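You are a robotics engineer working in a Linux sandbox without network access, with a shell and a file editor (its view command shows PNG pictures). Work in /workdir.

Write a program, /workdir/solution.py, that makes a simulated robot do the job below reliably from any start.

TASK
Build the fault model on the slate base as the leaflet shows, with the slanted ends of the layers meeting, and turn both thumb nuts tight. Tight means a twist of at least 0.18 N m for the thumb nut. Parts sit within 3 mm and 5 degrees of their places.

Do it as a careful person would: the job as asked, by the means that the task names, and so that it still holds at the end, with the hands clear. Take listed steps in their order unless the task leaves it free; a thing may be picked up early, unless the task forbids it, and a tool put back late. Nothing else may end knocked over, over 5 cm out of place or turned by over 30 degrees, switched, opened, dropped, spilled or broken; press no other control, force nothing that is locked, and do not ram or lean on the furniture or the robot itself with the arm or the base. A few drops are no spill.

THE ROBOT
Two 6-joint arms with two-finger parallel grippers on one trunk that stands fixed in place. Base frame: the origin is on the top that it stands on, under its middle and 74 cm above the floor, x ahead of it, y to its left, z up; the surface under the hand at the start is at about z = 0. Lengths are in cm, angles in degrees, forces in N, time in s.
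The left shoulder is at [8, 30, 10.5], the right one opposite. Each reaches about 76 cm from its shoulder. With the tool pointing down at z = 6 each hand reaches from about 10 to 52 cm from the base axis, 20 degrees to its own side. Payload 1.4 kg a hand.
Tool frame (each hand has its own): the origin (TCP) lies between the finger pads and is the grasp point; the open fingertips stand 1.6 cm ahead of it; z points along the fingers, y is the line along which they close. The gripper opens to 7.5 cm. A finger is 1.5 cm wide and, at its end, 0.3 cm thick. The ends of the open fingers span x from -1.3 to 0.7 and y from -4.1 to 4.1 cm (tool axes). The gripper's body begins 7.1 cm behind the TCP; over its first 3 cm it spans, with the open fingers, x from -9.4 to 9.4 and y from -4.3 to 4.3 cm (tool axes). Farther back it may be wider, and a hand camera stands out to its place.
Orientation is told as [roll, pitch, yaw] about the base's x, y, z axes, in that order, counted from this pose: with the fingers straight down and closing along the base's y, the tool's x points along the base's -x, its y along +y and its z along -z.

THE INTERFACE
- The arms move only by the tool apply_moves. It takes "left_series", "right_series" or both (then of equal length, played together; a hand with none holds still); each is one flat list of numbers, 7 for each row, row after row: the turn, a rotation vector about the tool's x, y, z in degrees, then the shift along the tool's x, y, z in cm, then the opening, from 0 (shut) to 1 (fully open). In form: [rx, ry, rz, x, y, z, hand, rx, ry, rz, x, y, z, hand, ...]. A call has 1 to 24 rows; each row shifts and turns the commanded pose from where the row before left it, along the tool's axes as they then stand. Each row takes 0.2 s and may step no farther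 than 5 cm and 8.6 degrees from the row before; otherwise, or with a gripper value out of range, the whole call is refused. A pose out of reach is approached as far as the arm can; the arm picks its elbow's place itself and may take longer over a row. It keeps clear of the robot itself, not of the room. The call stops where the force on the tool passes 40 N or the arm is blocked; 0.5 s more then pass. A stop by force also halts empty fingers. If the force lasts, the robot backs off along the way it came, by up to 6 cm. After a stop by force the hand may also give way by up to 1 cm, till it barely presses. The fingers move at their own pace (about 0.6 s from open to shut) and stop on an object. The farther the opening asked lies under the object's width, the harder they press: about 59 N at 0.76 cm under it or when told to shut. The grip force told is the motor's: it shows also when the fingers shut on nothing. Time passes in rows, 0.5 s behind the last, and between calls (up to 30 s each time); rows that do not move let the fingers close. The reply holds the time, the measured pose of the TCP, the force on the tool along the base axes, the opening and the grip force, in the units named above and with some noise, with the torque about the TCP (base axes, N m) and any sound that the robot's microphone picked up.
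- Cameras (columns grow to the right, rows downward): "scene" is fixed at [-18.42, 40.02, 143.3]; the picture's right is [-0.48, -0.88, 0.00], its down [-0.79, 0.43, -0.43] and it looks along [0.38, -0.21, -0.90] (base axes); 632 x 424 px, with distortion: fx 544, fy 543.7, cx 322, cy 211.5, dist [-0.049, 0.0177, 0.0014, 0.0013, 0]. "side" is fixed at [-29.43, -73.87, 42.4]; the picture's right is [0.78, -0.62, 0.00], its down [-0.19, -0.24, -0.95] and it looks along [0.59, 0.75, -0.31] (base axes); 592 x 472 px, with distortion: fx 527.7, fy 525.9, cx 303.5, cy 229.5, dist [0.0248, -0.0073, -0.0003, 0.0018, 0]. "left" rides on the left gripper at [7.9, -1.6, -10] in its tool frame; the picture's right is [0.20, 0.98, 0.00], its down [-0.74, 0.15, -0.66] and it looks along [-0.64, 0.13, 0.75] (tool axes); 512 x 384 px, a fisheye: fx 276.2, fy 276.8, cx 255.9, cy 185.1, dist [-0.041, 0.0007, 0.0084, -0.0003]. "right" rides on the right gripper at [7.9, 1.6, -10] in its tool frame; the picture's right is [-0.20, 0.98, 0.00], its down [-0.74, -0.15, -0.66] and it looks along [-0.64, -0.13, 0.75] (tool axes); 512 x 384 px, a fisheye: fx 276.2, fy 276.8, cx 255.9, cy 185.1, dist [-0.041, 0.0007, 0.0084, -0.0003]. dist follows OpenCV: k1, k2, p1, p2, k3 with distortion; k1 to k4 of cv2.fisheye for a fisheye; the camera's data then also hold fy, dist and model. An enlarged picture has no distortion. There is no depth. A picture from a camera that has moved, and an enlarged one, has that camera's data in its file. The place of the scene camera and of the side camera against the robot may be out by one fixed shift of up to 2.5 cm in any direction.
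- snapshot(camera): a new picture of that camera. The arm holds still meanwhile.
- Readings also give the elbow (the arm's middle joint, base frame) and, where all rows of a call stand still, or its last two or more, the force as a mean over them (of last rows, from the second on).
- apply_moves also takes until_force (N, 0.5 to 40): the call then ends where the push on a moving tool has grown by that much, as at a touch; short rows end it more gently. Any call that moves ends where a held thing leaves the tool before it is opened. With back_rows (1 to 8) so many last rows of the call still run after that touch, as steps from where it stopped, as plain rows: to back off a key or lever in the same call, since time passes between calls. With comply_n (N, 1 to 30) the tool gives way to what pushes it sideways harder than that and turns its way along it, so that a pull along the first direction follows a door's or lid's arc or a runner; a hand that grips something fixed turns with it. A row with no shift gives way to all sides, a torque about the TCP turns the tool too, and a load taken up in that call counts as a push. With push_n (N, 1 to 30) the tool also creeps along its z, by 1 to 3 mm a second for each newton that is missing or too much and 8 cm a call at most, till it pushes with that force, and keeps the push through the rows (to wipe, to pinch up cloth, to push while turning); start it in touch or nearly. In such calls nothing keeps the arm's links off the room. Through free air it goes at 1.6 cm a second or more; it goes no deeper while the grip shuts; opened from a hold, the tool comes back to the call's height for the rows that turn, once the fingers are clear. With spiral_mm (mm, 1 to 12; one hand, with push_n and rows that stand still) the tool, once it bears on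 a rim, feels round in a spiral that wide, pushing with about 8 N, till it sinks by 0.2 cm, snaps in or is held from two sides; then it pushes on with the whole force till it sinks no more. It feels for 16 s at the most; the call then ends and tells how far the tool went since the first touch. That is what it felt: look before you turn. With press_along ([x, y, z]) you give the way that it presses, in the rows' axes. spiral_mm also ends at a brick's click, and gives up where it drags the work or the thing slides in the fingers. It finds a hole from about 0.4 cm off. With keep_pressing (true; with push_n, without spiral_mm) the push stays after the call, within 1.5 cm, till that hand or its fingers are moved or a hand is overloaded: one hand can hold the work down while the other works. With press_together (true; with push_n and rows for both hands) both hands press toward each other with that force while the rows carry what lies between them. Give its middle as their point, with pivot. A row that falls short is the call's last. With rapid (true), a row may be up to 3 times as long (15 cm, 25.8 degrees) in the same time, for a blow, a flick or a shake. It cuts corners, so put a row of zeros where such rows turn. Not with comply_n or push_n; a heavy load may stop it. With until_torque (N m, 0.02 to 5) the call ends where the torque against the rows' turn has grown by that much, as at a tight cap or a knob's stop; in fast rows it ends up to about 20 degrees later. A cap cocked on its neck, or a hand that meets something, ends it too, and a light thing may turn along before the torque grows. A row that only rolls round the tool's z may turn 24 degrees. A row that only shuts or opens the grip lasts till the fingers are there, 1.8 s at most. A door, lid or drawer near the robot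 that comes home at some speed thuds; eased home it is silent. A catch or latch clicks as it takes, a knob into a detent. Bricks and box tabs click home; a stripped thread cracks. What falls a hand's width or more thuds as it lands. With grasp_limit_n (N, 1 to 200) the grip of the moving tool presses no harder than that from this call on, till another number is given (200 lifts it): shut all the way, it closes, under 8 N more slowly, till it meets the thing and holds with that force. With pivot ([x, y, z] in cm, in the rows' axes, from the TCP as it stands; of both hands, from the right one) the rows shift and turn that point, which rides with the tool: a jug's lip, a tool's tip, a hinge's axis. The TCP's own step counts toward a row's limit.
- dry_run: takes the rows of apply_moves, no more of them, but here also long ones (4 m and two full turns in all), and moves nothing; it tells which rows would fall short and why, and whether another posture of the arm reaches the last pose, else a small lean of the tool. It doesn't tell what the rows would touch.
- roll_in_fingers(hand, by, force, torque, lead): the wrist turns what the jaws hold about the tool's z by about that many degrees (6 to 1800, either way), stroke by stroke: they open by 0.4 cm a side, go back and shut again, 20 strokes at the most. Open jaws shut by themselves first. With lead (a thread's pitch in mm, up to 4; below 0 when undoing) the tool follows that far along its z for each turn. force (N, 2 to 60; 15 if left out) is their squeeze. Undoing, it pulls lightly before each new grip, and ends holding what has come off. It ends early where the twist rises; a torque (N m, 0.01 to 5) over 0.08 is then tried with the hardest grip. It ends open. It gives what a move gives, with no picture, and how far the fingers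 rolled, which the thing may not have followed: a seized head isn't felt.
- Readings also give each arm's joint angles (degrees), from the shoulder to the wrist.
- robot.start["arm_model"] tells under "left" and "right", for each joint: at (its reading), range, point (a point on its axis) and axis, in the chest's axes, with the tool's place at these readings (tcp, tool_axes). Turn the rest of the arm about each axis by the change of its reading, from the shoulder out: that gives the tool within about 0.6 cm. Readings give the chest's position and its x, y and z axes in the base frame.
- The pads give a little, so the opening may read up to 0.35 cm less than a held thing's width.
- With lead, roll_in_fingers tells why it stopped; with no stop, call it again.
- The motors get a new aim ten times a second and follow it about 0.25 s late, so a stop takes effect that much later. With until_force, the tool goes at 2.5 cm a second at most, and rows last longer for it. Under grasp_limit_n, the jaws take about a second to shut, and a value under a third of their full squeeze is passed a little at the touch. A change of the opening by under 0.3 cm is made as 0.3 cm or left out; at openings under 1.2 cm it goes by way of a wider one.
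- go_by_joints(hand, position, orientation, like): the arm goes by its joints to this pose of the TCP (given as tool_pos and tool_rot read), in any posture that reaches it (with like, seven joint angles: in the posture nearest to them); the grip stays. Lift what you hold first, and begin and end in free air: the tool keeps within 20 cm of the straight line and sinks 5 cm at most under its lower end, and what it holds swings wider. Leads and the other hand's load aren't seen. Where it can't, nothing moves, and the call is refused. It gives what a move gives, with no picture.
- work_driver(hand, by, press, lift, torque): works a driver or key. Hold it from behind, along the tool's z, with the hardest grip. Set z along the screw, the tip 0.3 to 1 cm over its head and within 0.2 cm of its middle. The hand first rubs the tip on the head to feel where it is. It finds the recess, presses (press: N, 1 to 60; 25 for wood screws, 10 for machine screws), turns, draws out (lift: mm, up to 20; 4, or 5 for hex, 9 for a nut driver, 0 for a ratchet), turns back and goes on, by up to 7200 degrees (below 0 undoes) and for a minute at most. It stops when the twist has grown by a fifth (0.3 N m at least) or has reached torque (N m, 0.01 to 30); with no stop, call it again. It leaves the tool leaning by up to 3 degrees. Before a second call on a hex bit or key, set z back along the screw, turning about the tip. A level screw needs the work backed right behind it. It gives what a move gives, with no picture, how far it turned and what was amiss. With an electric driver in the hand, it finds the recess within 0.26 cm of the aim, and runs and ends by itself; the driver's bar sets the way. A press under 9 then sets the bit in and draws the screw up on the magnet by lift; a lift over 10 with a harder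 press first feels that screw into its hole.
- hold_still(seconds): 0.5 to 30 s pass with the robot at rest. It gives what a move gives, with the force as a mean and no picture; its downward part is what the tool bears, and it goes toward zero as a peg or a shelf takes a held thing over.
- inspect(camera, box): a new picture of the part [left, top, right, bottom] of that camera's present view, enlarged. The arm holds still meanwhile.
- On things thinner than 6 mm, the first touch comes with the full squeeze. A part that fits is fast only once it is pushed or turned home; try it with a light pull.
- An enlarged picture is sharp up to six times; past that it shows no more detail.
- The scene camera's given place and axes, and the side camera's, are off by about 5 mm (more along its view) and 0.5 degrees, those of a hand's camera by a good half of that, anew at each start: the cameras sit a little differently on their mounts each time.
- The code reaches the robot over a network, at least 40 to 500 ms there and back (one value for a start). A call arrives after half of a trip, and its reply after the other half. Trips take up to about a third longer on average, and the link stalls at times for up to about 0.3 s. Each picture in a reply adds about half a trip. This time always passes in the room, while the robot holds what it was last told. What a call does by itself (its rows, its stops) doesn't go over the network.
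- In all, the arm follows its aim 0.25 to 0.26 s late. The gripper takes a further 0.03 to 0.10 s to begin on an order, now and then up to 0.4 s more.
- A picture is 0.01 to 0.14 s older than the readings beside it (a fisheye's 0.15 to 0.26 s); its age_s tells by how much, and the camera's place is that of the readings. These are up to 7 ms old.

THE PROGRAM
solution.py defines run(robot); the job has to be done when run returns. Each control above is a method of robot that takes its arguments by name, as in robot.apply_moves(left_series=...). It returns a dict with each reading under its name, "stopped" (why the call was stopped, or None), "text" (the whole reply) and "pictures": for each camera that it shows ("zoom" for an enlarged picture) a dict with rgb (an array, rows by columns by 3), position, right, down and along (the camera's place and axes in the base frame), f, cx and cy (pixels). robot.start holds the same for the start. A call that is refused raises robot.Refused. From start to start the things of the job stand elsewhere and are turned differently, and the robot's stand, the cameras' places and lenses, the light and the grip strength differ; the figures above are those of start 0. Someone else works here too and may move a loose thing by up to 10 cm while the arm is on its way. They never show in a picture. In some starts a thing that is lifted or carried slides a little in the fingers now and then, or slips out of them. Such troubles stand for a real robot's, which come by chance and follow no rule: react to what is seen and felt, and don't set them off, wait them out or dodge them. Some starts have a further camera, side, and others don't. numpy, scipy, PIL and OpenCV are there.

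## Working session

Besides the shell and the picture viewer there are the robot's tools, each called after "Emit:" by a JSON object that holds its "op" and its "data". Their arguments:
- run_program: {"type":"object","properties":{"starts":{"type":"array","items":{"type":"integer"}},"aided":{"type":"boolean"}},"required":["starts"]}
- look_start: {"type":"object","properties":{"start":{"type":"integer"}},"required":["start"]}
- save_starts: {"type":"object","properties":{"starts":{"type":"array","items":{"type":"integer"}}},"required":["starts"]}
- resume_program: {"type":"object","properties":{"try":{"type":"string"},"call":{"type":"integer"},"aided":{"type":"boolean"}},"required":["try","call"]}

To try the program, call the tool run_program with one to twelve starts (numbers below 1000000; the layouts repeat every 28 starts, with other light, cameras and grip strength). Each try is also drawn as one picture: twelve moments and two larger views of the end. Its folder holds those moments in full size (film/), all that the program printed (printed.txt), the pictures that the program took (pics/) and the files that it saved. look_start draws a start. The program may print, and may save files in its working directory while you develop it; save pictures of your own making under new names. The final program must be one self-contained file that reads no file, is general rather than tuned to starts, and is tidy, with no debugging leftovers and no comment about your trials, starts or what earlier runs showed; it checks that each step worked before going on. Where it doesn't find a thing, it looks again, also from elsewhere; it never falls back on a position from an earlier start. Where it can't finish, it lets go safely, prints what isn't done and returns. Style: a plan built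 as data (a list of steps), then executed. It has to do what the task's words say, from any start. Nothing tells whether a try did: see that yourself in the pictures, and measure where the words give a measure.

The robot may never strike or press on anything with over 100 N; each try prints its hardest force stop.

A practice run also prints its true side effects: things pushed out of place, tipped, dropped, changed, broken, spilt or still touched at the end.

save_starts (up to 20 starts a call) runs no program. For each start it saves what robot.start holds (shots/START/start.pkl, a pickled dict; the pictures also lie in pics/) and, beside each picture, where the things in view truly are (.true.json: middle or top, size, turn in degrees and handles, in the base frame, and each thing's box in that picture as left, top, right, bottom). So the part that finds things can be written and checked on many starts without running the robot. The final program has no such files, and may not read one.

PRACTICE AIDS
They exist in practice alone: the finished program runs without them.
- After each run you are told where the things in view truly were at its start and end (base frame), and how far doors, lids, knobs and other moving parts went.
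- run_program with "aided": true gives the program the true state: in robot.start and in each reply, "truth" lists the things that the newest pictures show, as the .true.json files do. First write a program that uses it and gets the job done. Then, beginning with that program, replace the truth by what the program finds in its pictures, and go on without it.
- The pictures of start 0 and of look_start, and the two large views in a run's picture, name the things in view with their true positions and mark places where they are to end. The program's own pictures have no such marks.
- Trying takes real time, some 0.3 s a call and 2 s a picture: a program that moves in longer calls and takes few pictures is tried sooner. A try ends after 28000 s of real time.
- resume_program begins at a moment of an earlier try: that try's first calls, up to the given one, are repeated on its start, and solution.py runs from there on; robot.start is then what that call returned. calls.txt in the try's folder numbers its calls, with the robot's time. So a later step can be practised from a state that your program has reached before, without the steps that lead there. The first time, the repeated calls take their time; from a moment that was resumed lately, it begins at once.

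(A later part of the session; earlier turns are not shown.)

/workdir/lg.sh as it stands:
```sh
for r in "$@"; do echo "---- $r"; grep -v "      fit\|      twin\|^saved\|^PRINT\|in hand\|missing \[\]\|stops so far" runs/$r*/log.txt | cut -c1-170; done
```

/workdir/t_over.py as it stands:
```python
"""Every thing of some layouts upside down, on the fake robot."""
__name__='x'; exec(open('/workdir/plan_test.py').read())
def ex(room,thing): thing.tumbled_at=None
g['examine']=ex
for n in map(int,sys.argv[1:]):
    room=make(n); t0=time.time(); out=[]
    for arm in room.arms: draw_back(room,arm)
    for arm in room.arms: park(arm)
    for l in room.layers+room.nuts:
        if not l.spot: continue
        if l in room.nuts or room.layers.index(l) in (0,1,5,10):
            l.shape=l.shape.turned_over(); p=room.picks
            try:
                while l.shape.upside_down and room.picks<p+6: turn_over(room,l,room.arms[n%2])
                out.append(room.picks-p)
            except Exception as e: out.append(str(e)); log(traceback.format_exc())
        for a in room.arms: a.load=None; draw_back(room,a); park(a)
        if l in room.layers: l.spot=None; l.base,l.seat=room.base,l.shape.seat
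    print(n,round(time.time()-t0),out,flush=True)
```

Emit:
{"op": "resume_program", "data": {"try": "030_start131", "call": 418, "aided": true}}

```text
start 131: the program ran to its end; ended at 691 s after 76 calls; force stops 0; side effects: none; picture: runs/040_start131/film.png
truly, at the start (base frame, cm): slate base middle [36.8, -3.1, 6.7], turned -85.0 degrees; pink layer middle [29.1, 20.2, 1.2], turned -94.0 degrees; red layer middle [18.9, -45.5, 0.8], turned -103.0 degrees; black layer middle [50.5, 29.8, 0.7], turned 99.0 degrees; blue layer middle [23.3, -32.1, 0.8], turned -163.0 degrees; cream layer middle [40.3, 48.1, 1.0], turned -48.0 degrees; green layer middle [42.7, -27.9, 0.7], turned 113.0 degrees; red layer middle [21.2, -5.8, 0.8], turned -76.0 degrees; black layer middle [52.1, 45.6, 0.7], turned -52.0 degrees; blue layer middle [57.0, -33.6, 0.8], turned -113.0 degrees; cream layer middle [18.2, 24.4, 1.0], turned -85.0 degrees; yellow layer middle [40.1, -41.2, 1.2], turned -75.0 degrees; green layer middle [41.8, 23.3, 0.7], turned -96.0 degrees; thumb nut middle [25.9, -14.8, 0.7], turned -174.0 degrees; thumb nut middle [49.3, 7.4, 0.7], turned -7.0 degrees; leaflet middle [63.7, -0.4, 13.3], turned -90.0 degrees
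truly, at the end (base frame, cm): slate base middle [36.8, -3.0, 6.7], turned -85.0 degrees; pink layer middle [51.8, 3.3, 2.0], turned -96.0 degrees; red layer middle [21.3, 9.0, 0.8], turned -86.0 degrees; black layer middle [50.5, 29.8, 0.7], turned 99.0 degrees; blue layer middle [23.3, -32.1, 0.8], turned -163.0 degrees; cream layer middle [40.3, 48.1, 1.0], turned -48.0 degrees; green layer middle [42.7, -27.9, 0.7], turned 113.0 degrees; red layer middle [21.2, -5.8, 0.8], turned -76.0 degrees; black layer middle [52.1, 45.6, 0.7], turned -52.0 degrees; blue layer middle [57.0, -33.6, 0.8], turned -113.0 degrees; cream layer middle [18.2, 24.4, 1.0], turned -85.0 degrees; yellow layer middle [40.1, -41.2, 1.2], turned -75.0 degrees; green layer middle [41.8, 23.3, 0.7], turned -96.0 degrees; thumb nut middle [25.9, -14.8, 0.7], turned -174.0 degrees; thumb nut middle [49.3, 7.4, 0.7], turned -7.0 degrees
True
```

Emit:
{"op": "resume_program", "data": {"try": "030_start120", "call": 487, "aided": true}}

```text
start 120: the program ran to its end; ended at 790 s after 73 calls; force stops 0; side effects: none; picture: runs/041_start120/film.png
truly, at the start (base frame, cm): slate base middle [36.8, 20.1, 6.7], turned -97.0 degrees; pink layer middle [31.6, 52.8, 1.2], turned -113.0 degrees; red layer middle [30.3, -22.5, 0.8], turned 120.0 degrees; black layer middle [53.5, 56.3, 0.7], turned -124.0 degrees; blue layer middle [59.3, -17.7, 0.8], turned 133.0 degrees; cream layer middle [14.2, 49.3, 1.0], turned -13.0 degrees; green layer middle [9.6, -6.8, 0.7], turned 164.0 degrees; red layer middle [33.5, -4.1, 0.8], turned -82.0 degrees; black layer middle [16.8, 59.5, 0.7], turned -12.0 degrees; blue layer middle [15.4, 3.1, 0.8], turned 24.0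 degrees; cream layer middle [20.6, 30.4, 1.0], turned -162.0 degrees; yellow layer middle [44.0, -4.0, 1.2], turned -98.0 degrees; green layer middle [41.3, 43.7, 0.7], turned 82.0 degrees; thumb nut middle [23.0, 15.3, 0.7], turned -77.0 degrees; thumb nut middle [30.3, 39.5, 0.7], turned 125.0 degrees; leaflet middle [63.7, 21.6, 13.3], turned -95.0 degrees
truly, at the end (base frame, cm): slate base middle [36.8, 20.1, 6.7], turned -97.0 degrees; pink layer middle [27.0, 27.1, 2.4], turned -121.0 degrees; red layer middle [47.8, 12.2, 0.8], turned -106.0 degrees; black layer middle [53.5, 56.3, 0.7], turned -124.0 degrees; blue layer middle [59.3, -17.7, 0.8], turned 133.0 degrees; cream layer middle [14.2, 49.3, 1.0], turned -13.0 degrees; green layer middle [9.6, -6.8, 0.7], turned 164.0 degrees; red layer middle [33.5, -4.1, 0.8], turned -82.0 degrees; black layer middle [16.8, 59.5, 0.7], turned -12.0 degrees; blue layer middle [15.4, 3.1, 0.8], turned 24.0 degrees; cream layer middle [20.6, 30.4, 1.0], turned -162.0 degrees; yellow layer middle [44.0, -4.0, 1.2], turned -98.0 degrees; green layer middle [41.3, 43.7, 0.7], turned 82.0 degrees; thumb nut middle [23.0, 15.3, 0.7], turned -77.0 degrees; thumb nut middle [30.3, 39.5, 0.7], turned 125.0 degrees
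True
```

```bash
cd /workdir && ./lg.sh 039 040 041; timeout 200 python3 t_over.py 24; grep "turn over\|bring\|drag" /tmp/w/log.txt | head -20 | cut -c1-130
```

```text
---- 039
CASE ['/workdir/runs/030_start116/room18.pkl'] right red layer [([37.3, 7.9, 3.0], -101.0, 0)]
== get 0 928.7 real 1
    make out right red layer [37.1   6.4   2.95] 1.35/0.98 [37.49  7.55  2.26] 0
    look [1.05 0.78]
  lies right red layer [37.25  7.84  2.84] -101 0  true [([37.3, 7.9, 3.0], -101.0, 0)]
  drag right red layer right [-8.84  1.71 -2.09] [-14.63 -17.43  98.87]
   dragged [26.04 10.1   6.09] [([37.0, 8.0, 3.0], -99.0, 0)]
    make out right red layer [37.1   7.8   2.95] 1.35/0.98 [37.2   7.71  2.28] 0
    look [1.06 0.78]
  lies right red layer [36.98  7.94  2.83] -99 0  true [([37.0, 8.0, 3.0], -99.0, 0)]
  drag right red layer right [-7.29 -5.28 -2.08] [-14.63 -17.43  98.87]
   dragged [27.8   1.09  6.09] [([31.9, 7.9, 2.3], -88.0, 90)]
    make out right red layer [32.9  5.7  0.8] 1.30/0.94U [32.08  7.58  1.44] 90
    look [0.81 1.01]
    look [0.85 1.02]
  lies right red layer [31.75  7.86  2.22] -88 90 upside down true [([31.9, 7.9, 2.3], -88.0, 90)]
  turn over right red layer right [23.29  0.56] -38
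  drag right red layer left [-4.11 -4.37 -2.97] [  -0.   -0. -140.]
   dragged [26.03  1.89  6.57] [([30.9, 5.5, 0.8], -86.0, 180)]
    make out right red layer [30.8  4.3  0.8] 1.32/0.95U [31.01  5.12  0.06] 1
    look [0.75 1.04]
  lies right red layer [30.75  5.21  0.8 ] -86 0 upside down true [([30.9, 5.5, 0.8], -86.0, 180)]
  turn over right red layer right [23.26  0.53] -36
  drag right red layer left [-5.98 -0.47 -0.05] [  -0.   -0. -120.]
   dragged [23.36  4.33  7.37] [([23.9, 4.4, 0.8], -85.0, 180)]
  turn over right red layer right [23.26  0.53] -36
  bring right red layer right final 4.0 8.0 [23.36  4.24  0.8 ] -86 -> [21.74 -0.53] 144
  turn over right red layer right [26.49 -5.25] -56
    look [1.01 0.8 ]
    look [1.03 0.77]
  lies right red layer [24.04  0.26  0.8 ] 55 0  true [([24.2, 0.3, 0.8], 55.0, 0)]
  bring right red layer left final 4.0 8.0 [24.04  0.26  0.8 ] 55 -> [24.82 -0.38] 155
GOT [([24.1, 0.1, 0.8], 155.0, 0)]
---- 040
CASE ['/workdir/runs/030_start131/room10.pkl'] left red layer [([36.3, 1.6, 11.2], -86.0, 5)]
== get 0 551.5 real 1
    candidate pink layer 0.87 [51.2  4. ] -90
    identify left pink layer 0.60/0.028
    candidate pink layer 0.5 [51.2 -0.8] 80
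    identify left pink layer 0.56/0.018
    candidate pink layer 0.46 [51.2  8.8] -90
    identify left pink layer 0.62/0.011
   missing ['left pink layer']
seated
   base local [ 0.1   0.    0.01 -0.01  0.03  0.05]
   seat [-0.45  0.55 -1.55 -0.11  0.44  0.07] 0.36 81
TROUBLE 576.7 the left red layer is not in its place
== get 1 578.3 real 30
    make out left red layer [38.5   1.5   2.95] 1.33/0.95 [36.44  1.7  11.03] 4
    candidate pink layer 0.85 [51.2  4. ] -90
    identify left pink layer 0.61/0.025
    candidate pink layer 0.5 [51.2 -0.8] 80
    identify left pink layer 0.56/0.022
    candidate pink layer 0.45 [51.2  8.8] -90
    identify left pink layer 0.62/0.012
   missing ['left pink layer']
    look [1.04 0.92]
    look [0.98 0.86]
    look [1.06 0.76]
  lies left red layer [36.35  1.75 11.17] 94 5  true [([36.3, 1.6, 11.2], -86.0, 5)]
    candidate pink layer 0.54 [50.4  3.2] -90
    identify left pink layer 0.52/-0.020
    candidate pink layer 0.87 [51.2  4. ] -90
    identify left pink layer 0.61/0.021
    candidate pink layer 0.5 [51.2 -0.8] 80
    identify left pink layer 0.57/0.032
    candidate pink layer 0.45 [51.2  8.8] -90
    identify left pink layer 0.42/-0.040
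    gone thumb nut 0.05798404
    candidate thumb nut 0.61 [ 37.  -35.5] 0
    identify thumb nut 0.63/0.180 0.63/0.180
GOT [([21.3, 9.0, 0.8], -86.0, 0)]
---- 041
CASE ['/workdir/runs/030_start120/room10.pkl'] left red layer [([41.9, 5.7, 3.1], -106.0, 3)]
== get 0 666.6 real 341
    make out left red layer [43.4  5.   0.8] 1.35/0.97 [42.17  5.65  3.18] 3
    candidate pink layer 0.95 [28.  27.2] 60
    identify left pink layer 0.53/-0.036
    candidate pink layer 0.51 [25.6 23.2] 60
    identify left pink layer 0.53/-0.027
    candidate pink layer 0.47 [30.4 31.2] 60
    identify left pink layer 0.51/-0.043
   missing ['left pink layer']
    look [0.97 0.83]
    look [1.05 0.76]
  lies left red layer [42.07  5.75  3.08] 74 2  true [([41.9, 5.7, 3.1], -106.0, 3)]
  bring left red layer left final 4.0 8.0 [42.07  5.75  3.08] 74 -> [48.15  9.52] 74
    look [1.01 0.79]
    look [1.05 0.83]
  lies left red layer [48.03  9.11  0.8 ] 74 0  true [([47.7, 9.1, 0.8], -106.0, 0)]
    gone left green layer 0.27956823
GOT [([47.8, 12.2, 0.8], -106.0, 0)]
24 70 [3, 6, 1, 2, 2, 1]
  turn over left pink layer right [ 23.42 -26.07] 122
  bring left pink layer left halfway 4.0 5.0 [46.1 28.3  1.2] 97 -> [24.34 -4.95] 72
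  turn over left pink layer left [45.04 31.9 ] -88
  bring left pink layer left final 4.0 8.0 [24.  -6.   1.2] 72 -> [48.04 22.9 ] -88
  turn over left pink layer left [45.04 31.9 ] -88
  turn over left red layer right [21.43 -3.32] -37
  bring left red layer right final 4.0 8.0 [14.4 -0.9  0.8] -87 -> [11.57  3.32] 143
  turn over left red layer left [44.97 30.54] 93
  bring left red layer left final 4.0 5.0 [12.   3.   0.8] 143 -> [11.47 -6.12] -167
  turn over left red layer right [21.43 -3.32] -37
  bring left red layer left final 4.0 8.0 [12.  -6.   0.8] -167 -> [11.57  3.32] 143
  turn over left red layer left [44.97 30.54] 93
  bring left red layer left final 4.0 5.0 [12.   3.   0.8] 143 -> [11.47 -6.12] -167
  turn over left red layer right [21.43 -3.32] -37
  bring left red layer left final 4.0 8.0 [12.  -6.   0.8] -167 -> [11.57  3.32] 143
  turn over left red layer left [44.97 30.54] 93
  bring left red layer left final 4.0 5.0 [12.   3.   0.8] 143 -> [11.47 -6.12] -167
  turn over left green layer left [45.   33.98] -90
  turn over right yellow layer left [21.52  9.6 ] 49
  bring right yellow layer right final 4.0 8.0 [ 42.  -26.8   1.2] -111 -> [ 23.43 -24.55] -136
```

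```bash
cd /workdir && ls && wc -l src/*.py && cat build.sh final.py ed.py
```

```text
__pycache__
ba.py
build.sh
col.py
cp.py
dev.py
ed.py
fake.py
final.py
guard.pkl
guard3.pkl
keep
lg.sh
log.txt
mont.py
pics
plan_test.py
runs
shots
solution.py
src
src_024
src_029
src_030
start0
stats.py
summ.sh
t_cal.py
t_fail.py
t_find.py
t_first.py
t_guard.py
t_guard2.py
t_guard3.py
t_guard4.py
t_mk.py
t_odd.py
t_over.py
t_room.py
tab.py
tl.py
   156 src/a_geom.py
    60 src/b_cam.py
   294 src/c_shapes.py
   222 src/d_fit.py
    88 src/e_room.py
   190 src/f_calib.py
   309 src/g_arm.py
   204 src/h_room.py
   342 src/i_afind.py
    82 src/i_calibrate.py
   325 src/j_skills.py
   125 src/k_layers.py
   156 src/l_nuts.py
   101 src/m_plan.py
    40 src/x_base.py
    27 src/x_col.py
    90 src/x_dev.py
    34 src/x_drop.py
    31 src/x_exp1.py
    32 src/x_exp10.py
    36 src/x_exp11.py
    38 src/x_exp12.py
    15 src/x_exp13.py
    28 src/x_exp2.py
    38 src/x_exp3.py
    52 src/x_exp4.py
    21 src/x_exp5.py
    25 src/x_exp6.py
    45 src/x_exp7.py
    27 src/x_exp8.py
    15 src/x_exp9.py
    22 src/x_res.py
  3270 total
#!/bin/bash
# usage: build.sh files...   (a_.. to h_.. are always included)
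cd /workdir/src; python3 - "$@" <<'Q'
import sys,glob
fs=sorted(glob.glob('[a-w]_*.py'))+sys.argv[1:]
open('/workdir/solution.py','w').write('\n\n'.join(open(f).read().rstrip('\n')+'\n' for f in fs))
Q
"""Build the final solution.py: no dev lines."""
import glob,re,ast,builtins
parts=[''.join(l for l in open(f) if not l.rstrip().endswith('# dev')).rstrip('\n')+'\n' for f in sorted(glob.glob('/workdir/src/[a-w]_*.py'))]
s='\n\n'.join(parts); tree=ast.parse(s)
known=set(dir(builtins))
for n in ast.walk(tree):
    if isinstance(n,(ast.FunctionDef,ast.ClassDef)): known.add(n.name)
    elif isinstance(n,ast.Name) and not isinstance(n.ctx,ast.Load): known.add(n.id)
    elif isinstance(n,ast.arg): known.add(n.arg)
    elif isinstance(n,ast.alias): known.add(n.asname or n.name)
    elif isinstance(n,ast.ExceptHandler): known.add(n.name)
used={n.id for n in ast.walk(tree) if isinstance(n,ast.Name) and isinstance(n.ctx,ast.Load)}
attrs={n.attr for n in ast.walk(tree) if isinstance(n,ast.Attribute) and isinstance(n.ctx,ast.Load)}
sets={n.attr for n in ast.walk(tree) if isinstance(n,ast.Attribute) and not isinstance(n.ctx,ast.Load)}
print('undefined',used-known,'\nunused',(known-set(dir(builtins))-used-attrs)|(sets-attrs),'\nlong',[k+1 for k,l in enumerate(s.split('\n')) if len(l)>120], len(s.split('\n')))
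import sys
open(sys.argv[1] if len(sys.argv)>1 else '/workdir/solution.py','w').write(s)
def sub(path, old, new, count=1):
    path='/workdir/src/'+path
    s=open(path).read(); assert old in s,(path,old); open(path,'w').write(s.replace(old,new,count))
def between(path, a, b, new):
    path='/workdir/src/'+path
    s=open(path).read(); i=s.index(a); j=s.index(b,i) if b else len(s); open(path,'w').write(s[:i]+new+s[j:])
```

```bash
cd /workdir && cat src/j_skills.py
```

```text
# ---------------------------------------------------------------- taking and putting down

LIFT = 4.5
HOVER = INNER_TOP + 1.5
IN_FINGERS = leeway(1.5, 3, 1.5, 0.4, 0.2, 0.3)
DRAG_DEPTH, DRAG_LAG = 1.1, 2.5


def raised(T, height):
    """A tool's pose, moved upward as steeply as it can go between its own fingers."""
    way = UP - T[2, 1] * T[:3, 1]
    return shift(*way * height / np.linalg.norm(way)) @ T


def lifted(arm, low):
    """The pose from which a hand goes down to a low one; None if it is out of reach."""
    poses = (arm.eased(raised(low, LIFT), most=12, spare=spare) for spare in (SPARE + 4, SPARE))
    return next((T for T in poses if T is not None), None)


def on_rods(arm, seat, grasp, height, most=14.0):
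    """The tool's pose that holds a thing's underside at a height, right over a seat."""
    at = shift(z=height - seat[2, 3]) @ seat
    return arm.eased(at @ grasp, at[:3, 3], most)


def way_out(room, arm, thing, T, grasp):
    """The poses by which a hand lifts a thing from pose T: level and straight off a rod, if it hangs on one."""
    if not room.on_a_rod(thing.shape, T):
        return [lifted(arm, T @ grasp)]
    heights = np.linspace(T[2, 3] + 0.3, HOVER, 2 + int((HOVER - T[2, 3]) / 2))
    return [on_rods(arm, flat(*T[:2, 3], yaw_of(T)), grasp, height) for height in heights]


def can_take(room, arm, thing, T, grasp, spare):
    """The jaws' aperture with which an arm can take a thing at pose T, or put it there; else None.

    It needs spare degrees in the joints, and a fifth of that in cm all round.
    """
    low = T @ grasp
    high = lifted(arm, low) if abs(low[2, 1]) < 0.85 and arm.margin(low) >= SPARE + spare else None
    if high is None or any(P is None for P in way_out(room, arm, thing, T, grasp)):
        return None
    poses, obstacles = [low, blend(low, high, 0.4), high], room.fixtures + room.bodies([thing])
    for aperture in thing.shape.apertures + (() if lies_flat(T) else (thing.shape.width + 0.9,)):
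        hand = hand_balls(aperture)
        if (moved(low, hand) @ (0, 0, 1, -1)).min() > 0.05 and arm.leeway(poses, hand, obstacles, False) > 0.2 * spare:
            return aperture if arm.allows(poses, spare < 3) else None
    return None


def approach(room, arm, thing, above, aperture):
    """Go to a pose above a thing and make sure of its place."""
    park(room.other(arm))
    arm.aperture = aperture
    arm.travel(above)
    view = room.snapshot(arm)
    found = room.refind(view, thing)
    room.learn_from(view, [thing])
    if room.missing():
        Survey(room, view).run([thing] if found else [])
    if not (found and thing.spot):
        raise Trouble("the %s is not as it seemed" % thing.name)


def go_down(arm, low, press=0.0):
    """Go straight down to a pose; one where something is in the way isn't tried again."""
    try:
        arm.line(raised(low, 0.5))
        arm.settle(raised(low, 0.5), 0.22, 0.22)
        arm.line(shift(z=-press) @ low)
        if arm.tool[2, 3] > low[2, 3] + 0.6 - press:
            raise Trouble("something is in the way of the %s hand" % arm.side)
    except Trouble:
        arm.refuse(arm.joints(low))
        raise


def grip(arm, thing, grasp):
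    """Shut the fingers that stand round a thing."""
    arm.settle(thing.T @ grasp, 0.25, 0.13)
    arm.set_jaws(0.0)
    if abs(arm.opening - thing.shape.width) > 0.5:
        thing.tumble(thing.centre)
        raise Trouble("the fingers missed the %s" % thing.name)
    arm.grasp = grasp @ shift(*(inv(thing.T @ grasp) @ arm.tool)[:3, 3] * (1, 0, 1))
    arm.load, thing.spot = thing, None


def pick(room, arm, thing, grasp, aperture):
    """Take a thing and lift it; False if a close look shows that this grasp won't do."""
    approach(room, arm, thing, lifted(arm, thing.T @ grasp), aperture)
    aperture, T = can_take(room, arm, thing, thing.T, grasp, -0.7), thing.T
    if not aperture:
        return False
    arm.aperture = min(arm.aperture, aperture)
    arm.line(lifted(arm, T @ grasp))
    go_down(arm, T @ grasp)
    grip(arm, thing, grasp)
    for P in way_out(room, arm, thing, T, grasp):
        arm.line(P)
    check_load(room, room.snapshot(arm))
    note_grasp(arm, grasp)  # dev
    return True


def check_load(room, view):
    if not room.see_load(view, IN_FINGERS):
        raise Trouble("the %s lies badly in the fingers" % view.arm.load.name)


def space_round(room, thing, T):
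    return clearance(moved(T, thing.shape.balls), room.fixtures + room.bodies([thing])).min()


def release(room, arm, T, aperture):
    """Carry the load to a pose on the table, and open the fingers."""
    thing, low = arm.load, T @ arm.grasp
    arm.travel(lifted(arm, low))
    glance(room, arm)
    if space_round(room, thing, T) < 0.4 or not can_take(room, arm, thing, T, arm.grasp, -1.0):
        raise Trouble("the place for the %s is no longer free" % thing.name)
    go_down(arm, low, 0.1)
    arm.set_jaws(aperture)
    arm.load, thing.spot = None, Spot(room.estimate, T, 0.4, 2.0)


def put_down(room, arm, T, aperture):
    release(room, arm, T, aperture)
    arm.line(lifted(arm, T @ arm.grasp))


def holds(room, thing, grasps, T, spare, arms=None):
    """The ways (arm, grasp, aperture) to hold a thing at pose T, in the order of the grasps."""
    for grasp, arm in itertools.product(grasps, arms or room.arms):
        aperture = can_take(room, arm, thing, T, grasp, spare)
        if aperture:
            yield arm, grasp, aperture


def resting_places(room, thing, now, ways, spare):
    """Free poses on the table for a thing, those on its way to the base first, each with a way to put it there."""
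    start, goal = apply(now, thing.shape.middle), room.base.centre
    grid = dots(np.arange(12, 50, 3.0), np.arange(-60, 61, 3.0), 0)
    grid = grid[room.table.height(grid) < -4]
    space = clearance(np.c_[grid + UP, np.zeros(len(grid))], room.fixtures + room.bodies([thing]))
    cost = np.linalg.norm(grid - start, axis=1) + np.linalg.norm(grid - goal, axis=1) - 5 * np.minimum(space, 8)
    for k in np.argsort(cost):
        for swivel in (0, 25, -25, 50, -50, 75, -75, 100, -100, 130, -130, 160, -160) if space[k] > 4 else ():
            T = flat(*grid[k, :2], yaw_of(now) + swivel) @ shift(-thing.shape.middle[0])
            near = [way for way in ways if way[0].margin(T @ way[1]) > SPARE + spare]
            if near and space_round(room, thing, T) > 1.5:
                yield T, (way for arm, grasp, _ in near for way in holds(room, thing, [grasp], T, spare, [arm]))


def set_down(room, arm):
    """Put whatever a hand holds on a free place on the table."""
    for spare in (6.0, 2.0):
        for T, ways in resting_places(room, arm.load, arm.tool @ inv(arm.grasp), [(arm, arm.grasp, None)], spare):
            for _, _, aperture in ways:
                return put_down(room, arm, T, aperture)
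    raise Trouble("there is no place to put the %s down" % arm.load.name)


def bring(room, thing, arm, grasps, spare):
    """Put a thing down where an arm can take it with one of some grasps, or nearer to that; whether a hand could."""
    carrying = thing.shape.carrying_grasps()
    ways = list(itertools.islice(holds(room, thing, carrying, thing.T, spare), 12))

    def final(T, room_to_spare):
        return any(holds(room, thing, grasps[:3], T, room_to_spare, [arm]))

    def halfway(T, room_to_spare):
        return abs(T[1, 3]) < 15 and T[0, 3] < 35 and any(holds(room, thing, carrying[:4], T, room_to_spare, [arm]))

    for suits, there in ((final, 8.0), (final, 5.0), (halfway, 5.0), (halfway, 3.0)) if ways else ():
        for T, carriers in resting_places(room, thing, thing.T, ways, there - 1):
            for carrier, grasp, aperture in carriers if suits(T, there) else ():
                log("  bring", thing.name, carrier.side, suits.__name__, spare, there, thing.centre, round(yaw_of(thing.T)), "->", T[:2, 3], round(yaw_of(T)))  # dev
                if pick(room, carrier, thing, grasp, can_take(room, carrier, thing, thing.T, grasp, spare)):
                    put_down(room, carrier, T, aperture)
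                return True
    return False


def slides(room, thing):
    """Level shifts that bring a thing no nearer to anything and end where a hand can take it; each with that pose."""
    shape, now, centre, others = thing.shape, thing.T, thing.centre, room.fixtures + room.bodies([thing])

    def spaces(shifts):
        balls = np.vstack([moved(shift(*d) @ now, shape.balls) for d in shifts])
        return np.array([clearance(balls, [body]).min() for body in others])

    tight, edge = np.minimum(spaces([0 * UP]) - 0.25, 0.3), max(room.table.height(centre), 0) + 2
    for distance, heading in itertools.product((6, 4, 9, 13), (90, -90, 0, 180, 45, -45, 135, -135)):
        slide = apply(turn(z=yaw_of(now) + heading), (distance, 0, 0))
        goal = flat(*(centre + slide)[:2], yaw_of(now)) @ shift(-shape.middle[0])
        if (room.table.height(centre + slide) < edge and space_round(room, thing, goal) > 0.5
                and (spaces(np.linspace(0, slide, 3 * distance)) > tight).all()
                and any(holds(room, thing, shape.carrying_grasps(), goal, 3.0))):
            yield slide, goal


def drag_paths(room, thing):
    """Ways to slide a thing with the fingertips pressed on it: the arm, its path and the thing's last pose."""
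    above = thing.centre + np.arange(0, 9, 0.05)[:, None] * UP
    top = above[np.argmax(thing.shape.solid.height(apply(inv(thing.T), above)) > 0)]
    others, fall = room.fixtures + room.bodies([thing]), (top[2] - thing.shape.top) * UP

    def free(arm, path):
        touching = [shift(z=DRAG_DEPTH) @ T for T in path]
        return (min(map(arm.margin, path + touching + [lifted(arm, T) for T in (touching[0], touching[-1])])) >= SPARE
                and arm.leeway(touching, hand_balls(0.0), others, False) > 0.5 and arm.allows(path, True))

    starts = [(arm, shift(*top) @ turn(z=facing) @ turn(x=sway) @ grasp_pose(0, -DRAG_DEPTH - abs(lean) / 80, lean))
              for sway, lean, facing, arm in itertools.product((0, 20, -20), (0, 20, -20, 40), range(0, 360, 20), room.arms)]
    starts = [(arm, start) for arm, start in starts if arm.margin(start) > SPARE + 2 and free(arm, [start])]
    for slide, goal in slides(room, thing) if starts and not room.on_a_rod(thing.shape, thing.T) else ():
        shares = [*np.linspace(0, 1, 6), 1 + DRAG_LAG / np.linalg.norm(slide)]
        for arm, start in starts:
            path = [shift(*t * slide - min(t, 1) * fall) @ start for t in shares]
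            if free(arm, path):
                yield arm, path, goal


def drag(room, thing):
    """Slide a thing to where a hand can take it; whether there was a way to."""
    for arm, path, goal in drag_paths(room, thing):
        log("  drag", thing.name, arm.side, (path[-2] - path[0])[:3, 3], rotvec(path[0][:3, :3] @ DOWN))  # dev
        planned = thing.centre
        approach(room, arm, thing, lifted(arm, shift(z=DRAG_DEPTH) @ path[0]), 0.0)
        if np.linalg.norm(thing.centre - planned) < 1:
            arm.follow(resample([arm.tool, *shift(*thing.centre - planned) @ path], 1.0, 3.0))
            if lies_flat(thing.T):
                thing.spot = Spot(room.estimate, shift(*(arm.tool - path[-2])[:2, 3]) @ goal, 1.2, 6.0)
            else:
                thing.tumble(arm.tool[:3, 3])
            arm.line(arm.eased(shift(z=LIFT) @ arm.tool))
            log("   dragged", arm.tool[:3, 3], true_of(room, thing))  # dev
        return True
    return False


def make_room(room, thing):
    """Put a thing's close neighbour elsewhere; whether a hand could."""
    for other in room.layers + room.nuts:
        if other.spot and other is not thing and clearance(moved(other.T, other.shape.balls), [(thing.shape.solid, thing.T)]).min() < 1.3:
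            for arm, grasp, aperture in holds(room, other, other.shape.carrying_grasps(), other.T, 2.0):
                log("  make room", other.name)  # dev
                if pick(room, arm, other, grasp, aperture):
                    set_down(room, arm)
                return True
    return False


def take(room, thing, arm, grasps):
    """Get a thing into a hand with one of some grasps, or else one move nearer to that; whether it is in the hand."""
    for spare in (4.0, 2.0, 0.0):
        for _, grasp, aperture in holds(room, thing, grasps, thing.T, spare, [arm]):
            return pick(room, arm, thing, grasp, aperture)
        if bring(room, thing, arm, grasps, spare) or (spare == 2.0 and drag(room, thing)):
            return False
    if not make_room(room, thing):
        thing.forget()
        raise Trouble("the %s is out of reach" % thing.name)
    return False


def turn_over(room, thing, favourite):
    """Stand a thing that lies upside down on end, swing the open hand over it, take it anew and lay it down."""
    shape, middle, aperture = thing.shape, thing.shape.middle[0], thing.shape.apertures[0]
    first, second = grasp_pose(middle + 0.45, 0.35, -41), grasp_pose(middle, 0.35, 49, -1)
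    on_end = shift(middle, 0, shape.solid.corners[:, 0].max()) @ turn(y=90)
    over = shift(z=shape.top) @ turn(x=180)

    def swing(T, grasp):
        return [T @ on_end @ blend(grasp, over @ second, t) for t in np.linspace(0, 1, 16)]

    def suits(arm, T, spare):
        return (all(can_take(room, arm, thing, T @ on_end, grasp, spare) for grasp in (first, over @ second))
                and min(map(arm.margin, swing(T, first))) > SPARE + spare and arm.allows(swing(T, first))
                and arm.leeway(swing(T, first), hand_balls(aperture), room.fixtures + room.bodies([thing]), False) > 1)

    def grasps(arm):
        return [first] if shape.has_ends else all_round(arm, thing, first)

    arms = [favourite, room.other(favourite)]
    arms.sort(key=lambda arm: not any(holds(room, thing, grasps(arm), thing.T, 4.0, [arm])))
    places = ((arm, T) for spare in (5.0, 2.0) for arm in arms
              for T, _ in resting_places(room, thing, thing.T, [(arm, on_end @ first, None)], spare)
              if suits(arm, T, spare))
    arm, T = next(places, (None, None))
    if not arm:
        raise Trouble("there is no room to turn the %s over" % thing.name)
    log("  turn over", thing.name, arm.side, T[:2, 3], round(yaw_of(T)))  # dev
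    if take(room, thing, arm, grasps(arm)):
        arm.grasp = arm.grasp if shape.has_ends else turn(z=-yaw_of(arm.grasp)) @ arm.grasp
        release(room, arm, T @ on_end, aperture)
        thing.shape, thing.spot = shape.turned_over(), Spot(room.estimate, T @ on_end @ over, 0.4, 2.0)
        thing.tumbled_at = thing.centre
        arm.follow(swing(T, arm.grasp))
        grip(arm, thing, second)
        arm.line(lifted(arm, arm.tool))
        check_load(room, room.snapshot(arm))
        note_grasp(arm, second)  # dev
        set_down(room, arm)


def all_round(arm, thing, grasp):
    """A grasp of a round thing from every side, from that of the arm first."""
    facing = arm.polar(thing.T)[0] + 180 - yaw_of(thing.T)
    return [turn(z=facing + angle) @ grasp for angle in sorted(range(-180, 180, 15), key=abs)]


def fetch(room, thing, arm, grasps):
    """Get a thing into a hand with one of some grasps, moving it or turning it over first where that is needed."""
    for _ in range(8):
        if thing.shape.upside_down:
            turn_over(room, thing, arm)
        elif take(room, thing, arm, grasps):
            return
        find(room, thing)
        if thing.base:
            break
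    raise Trouble("the %s wasn't taken" % thing.name)
```

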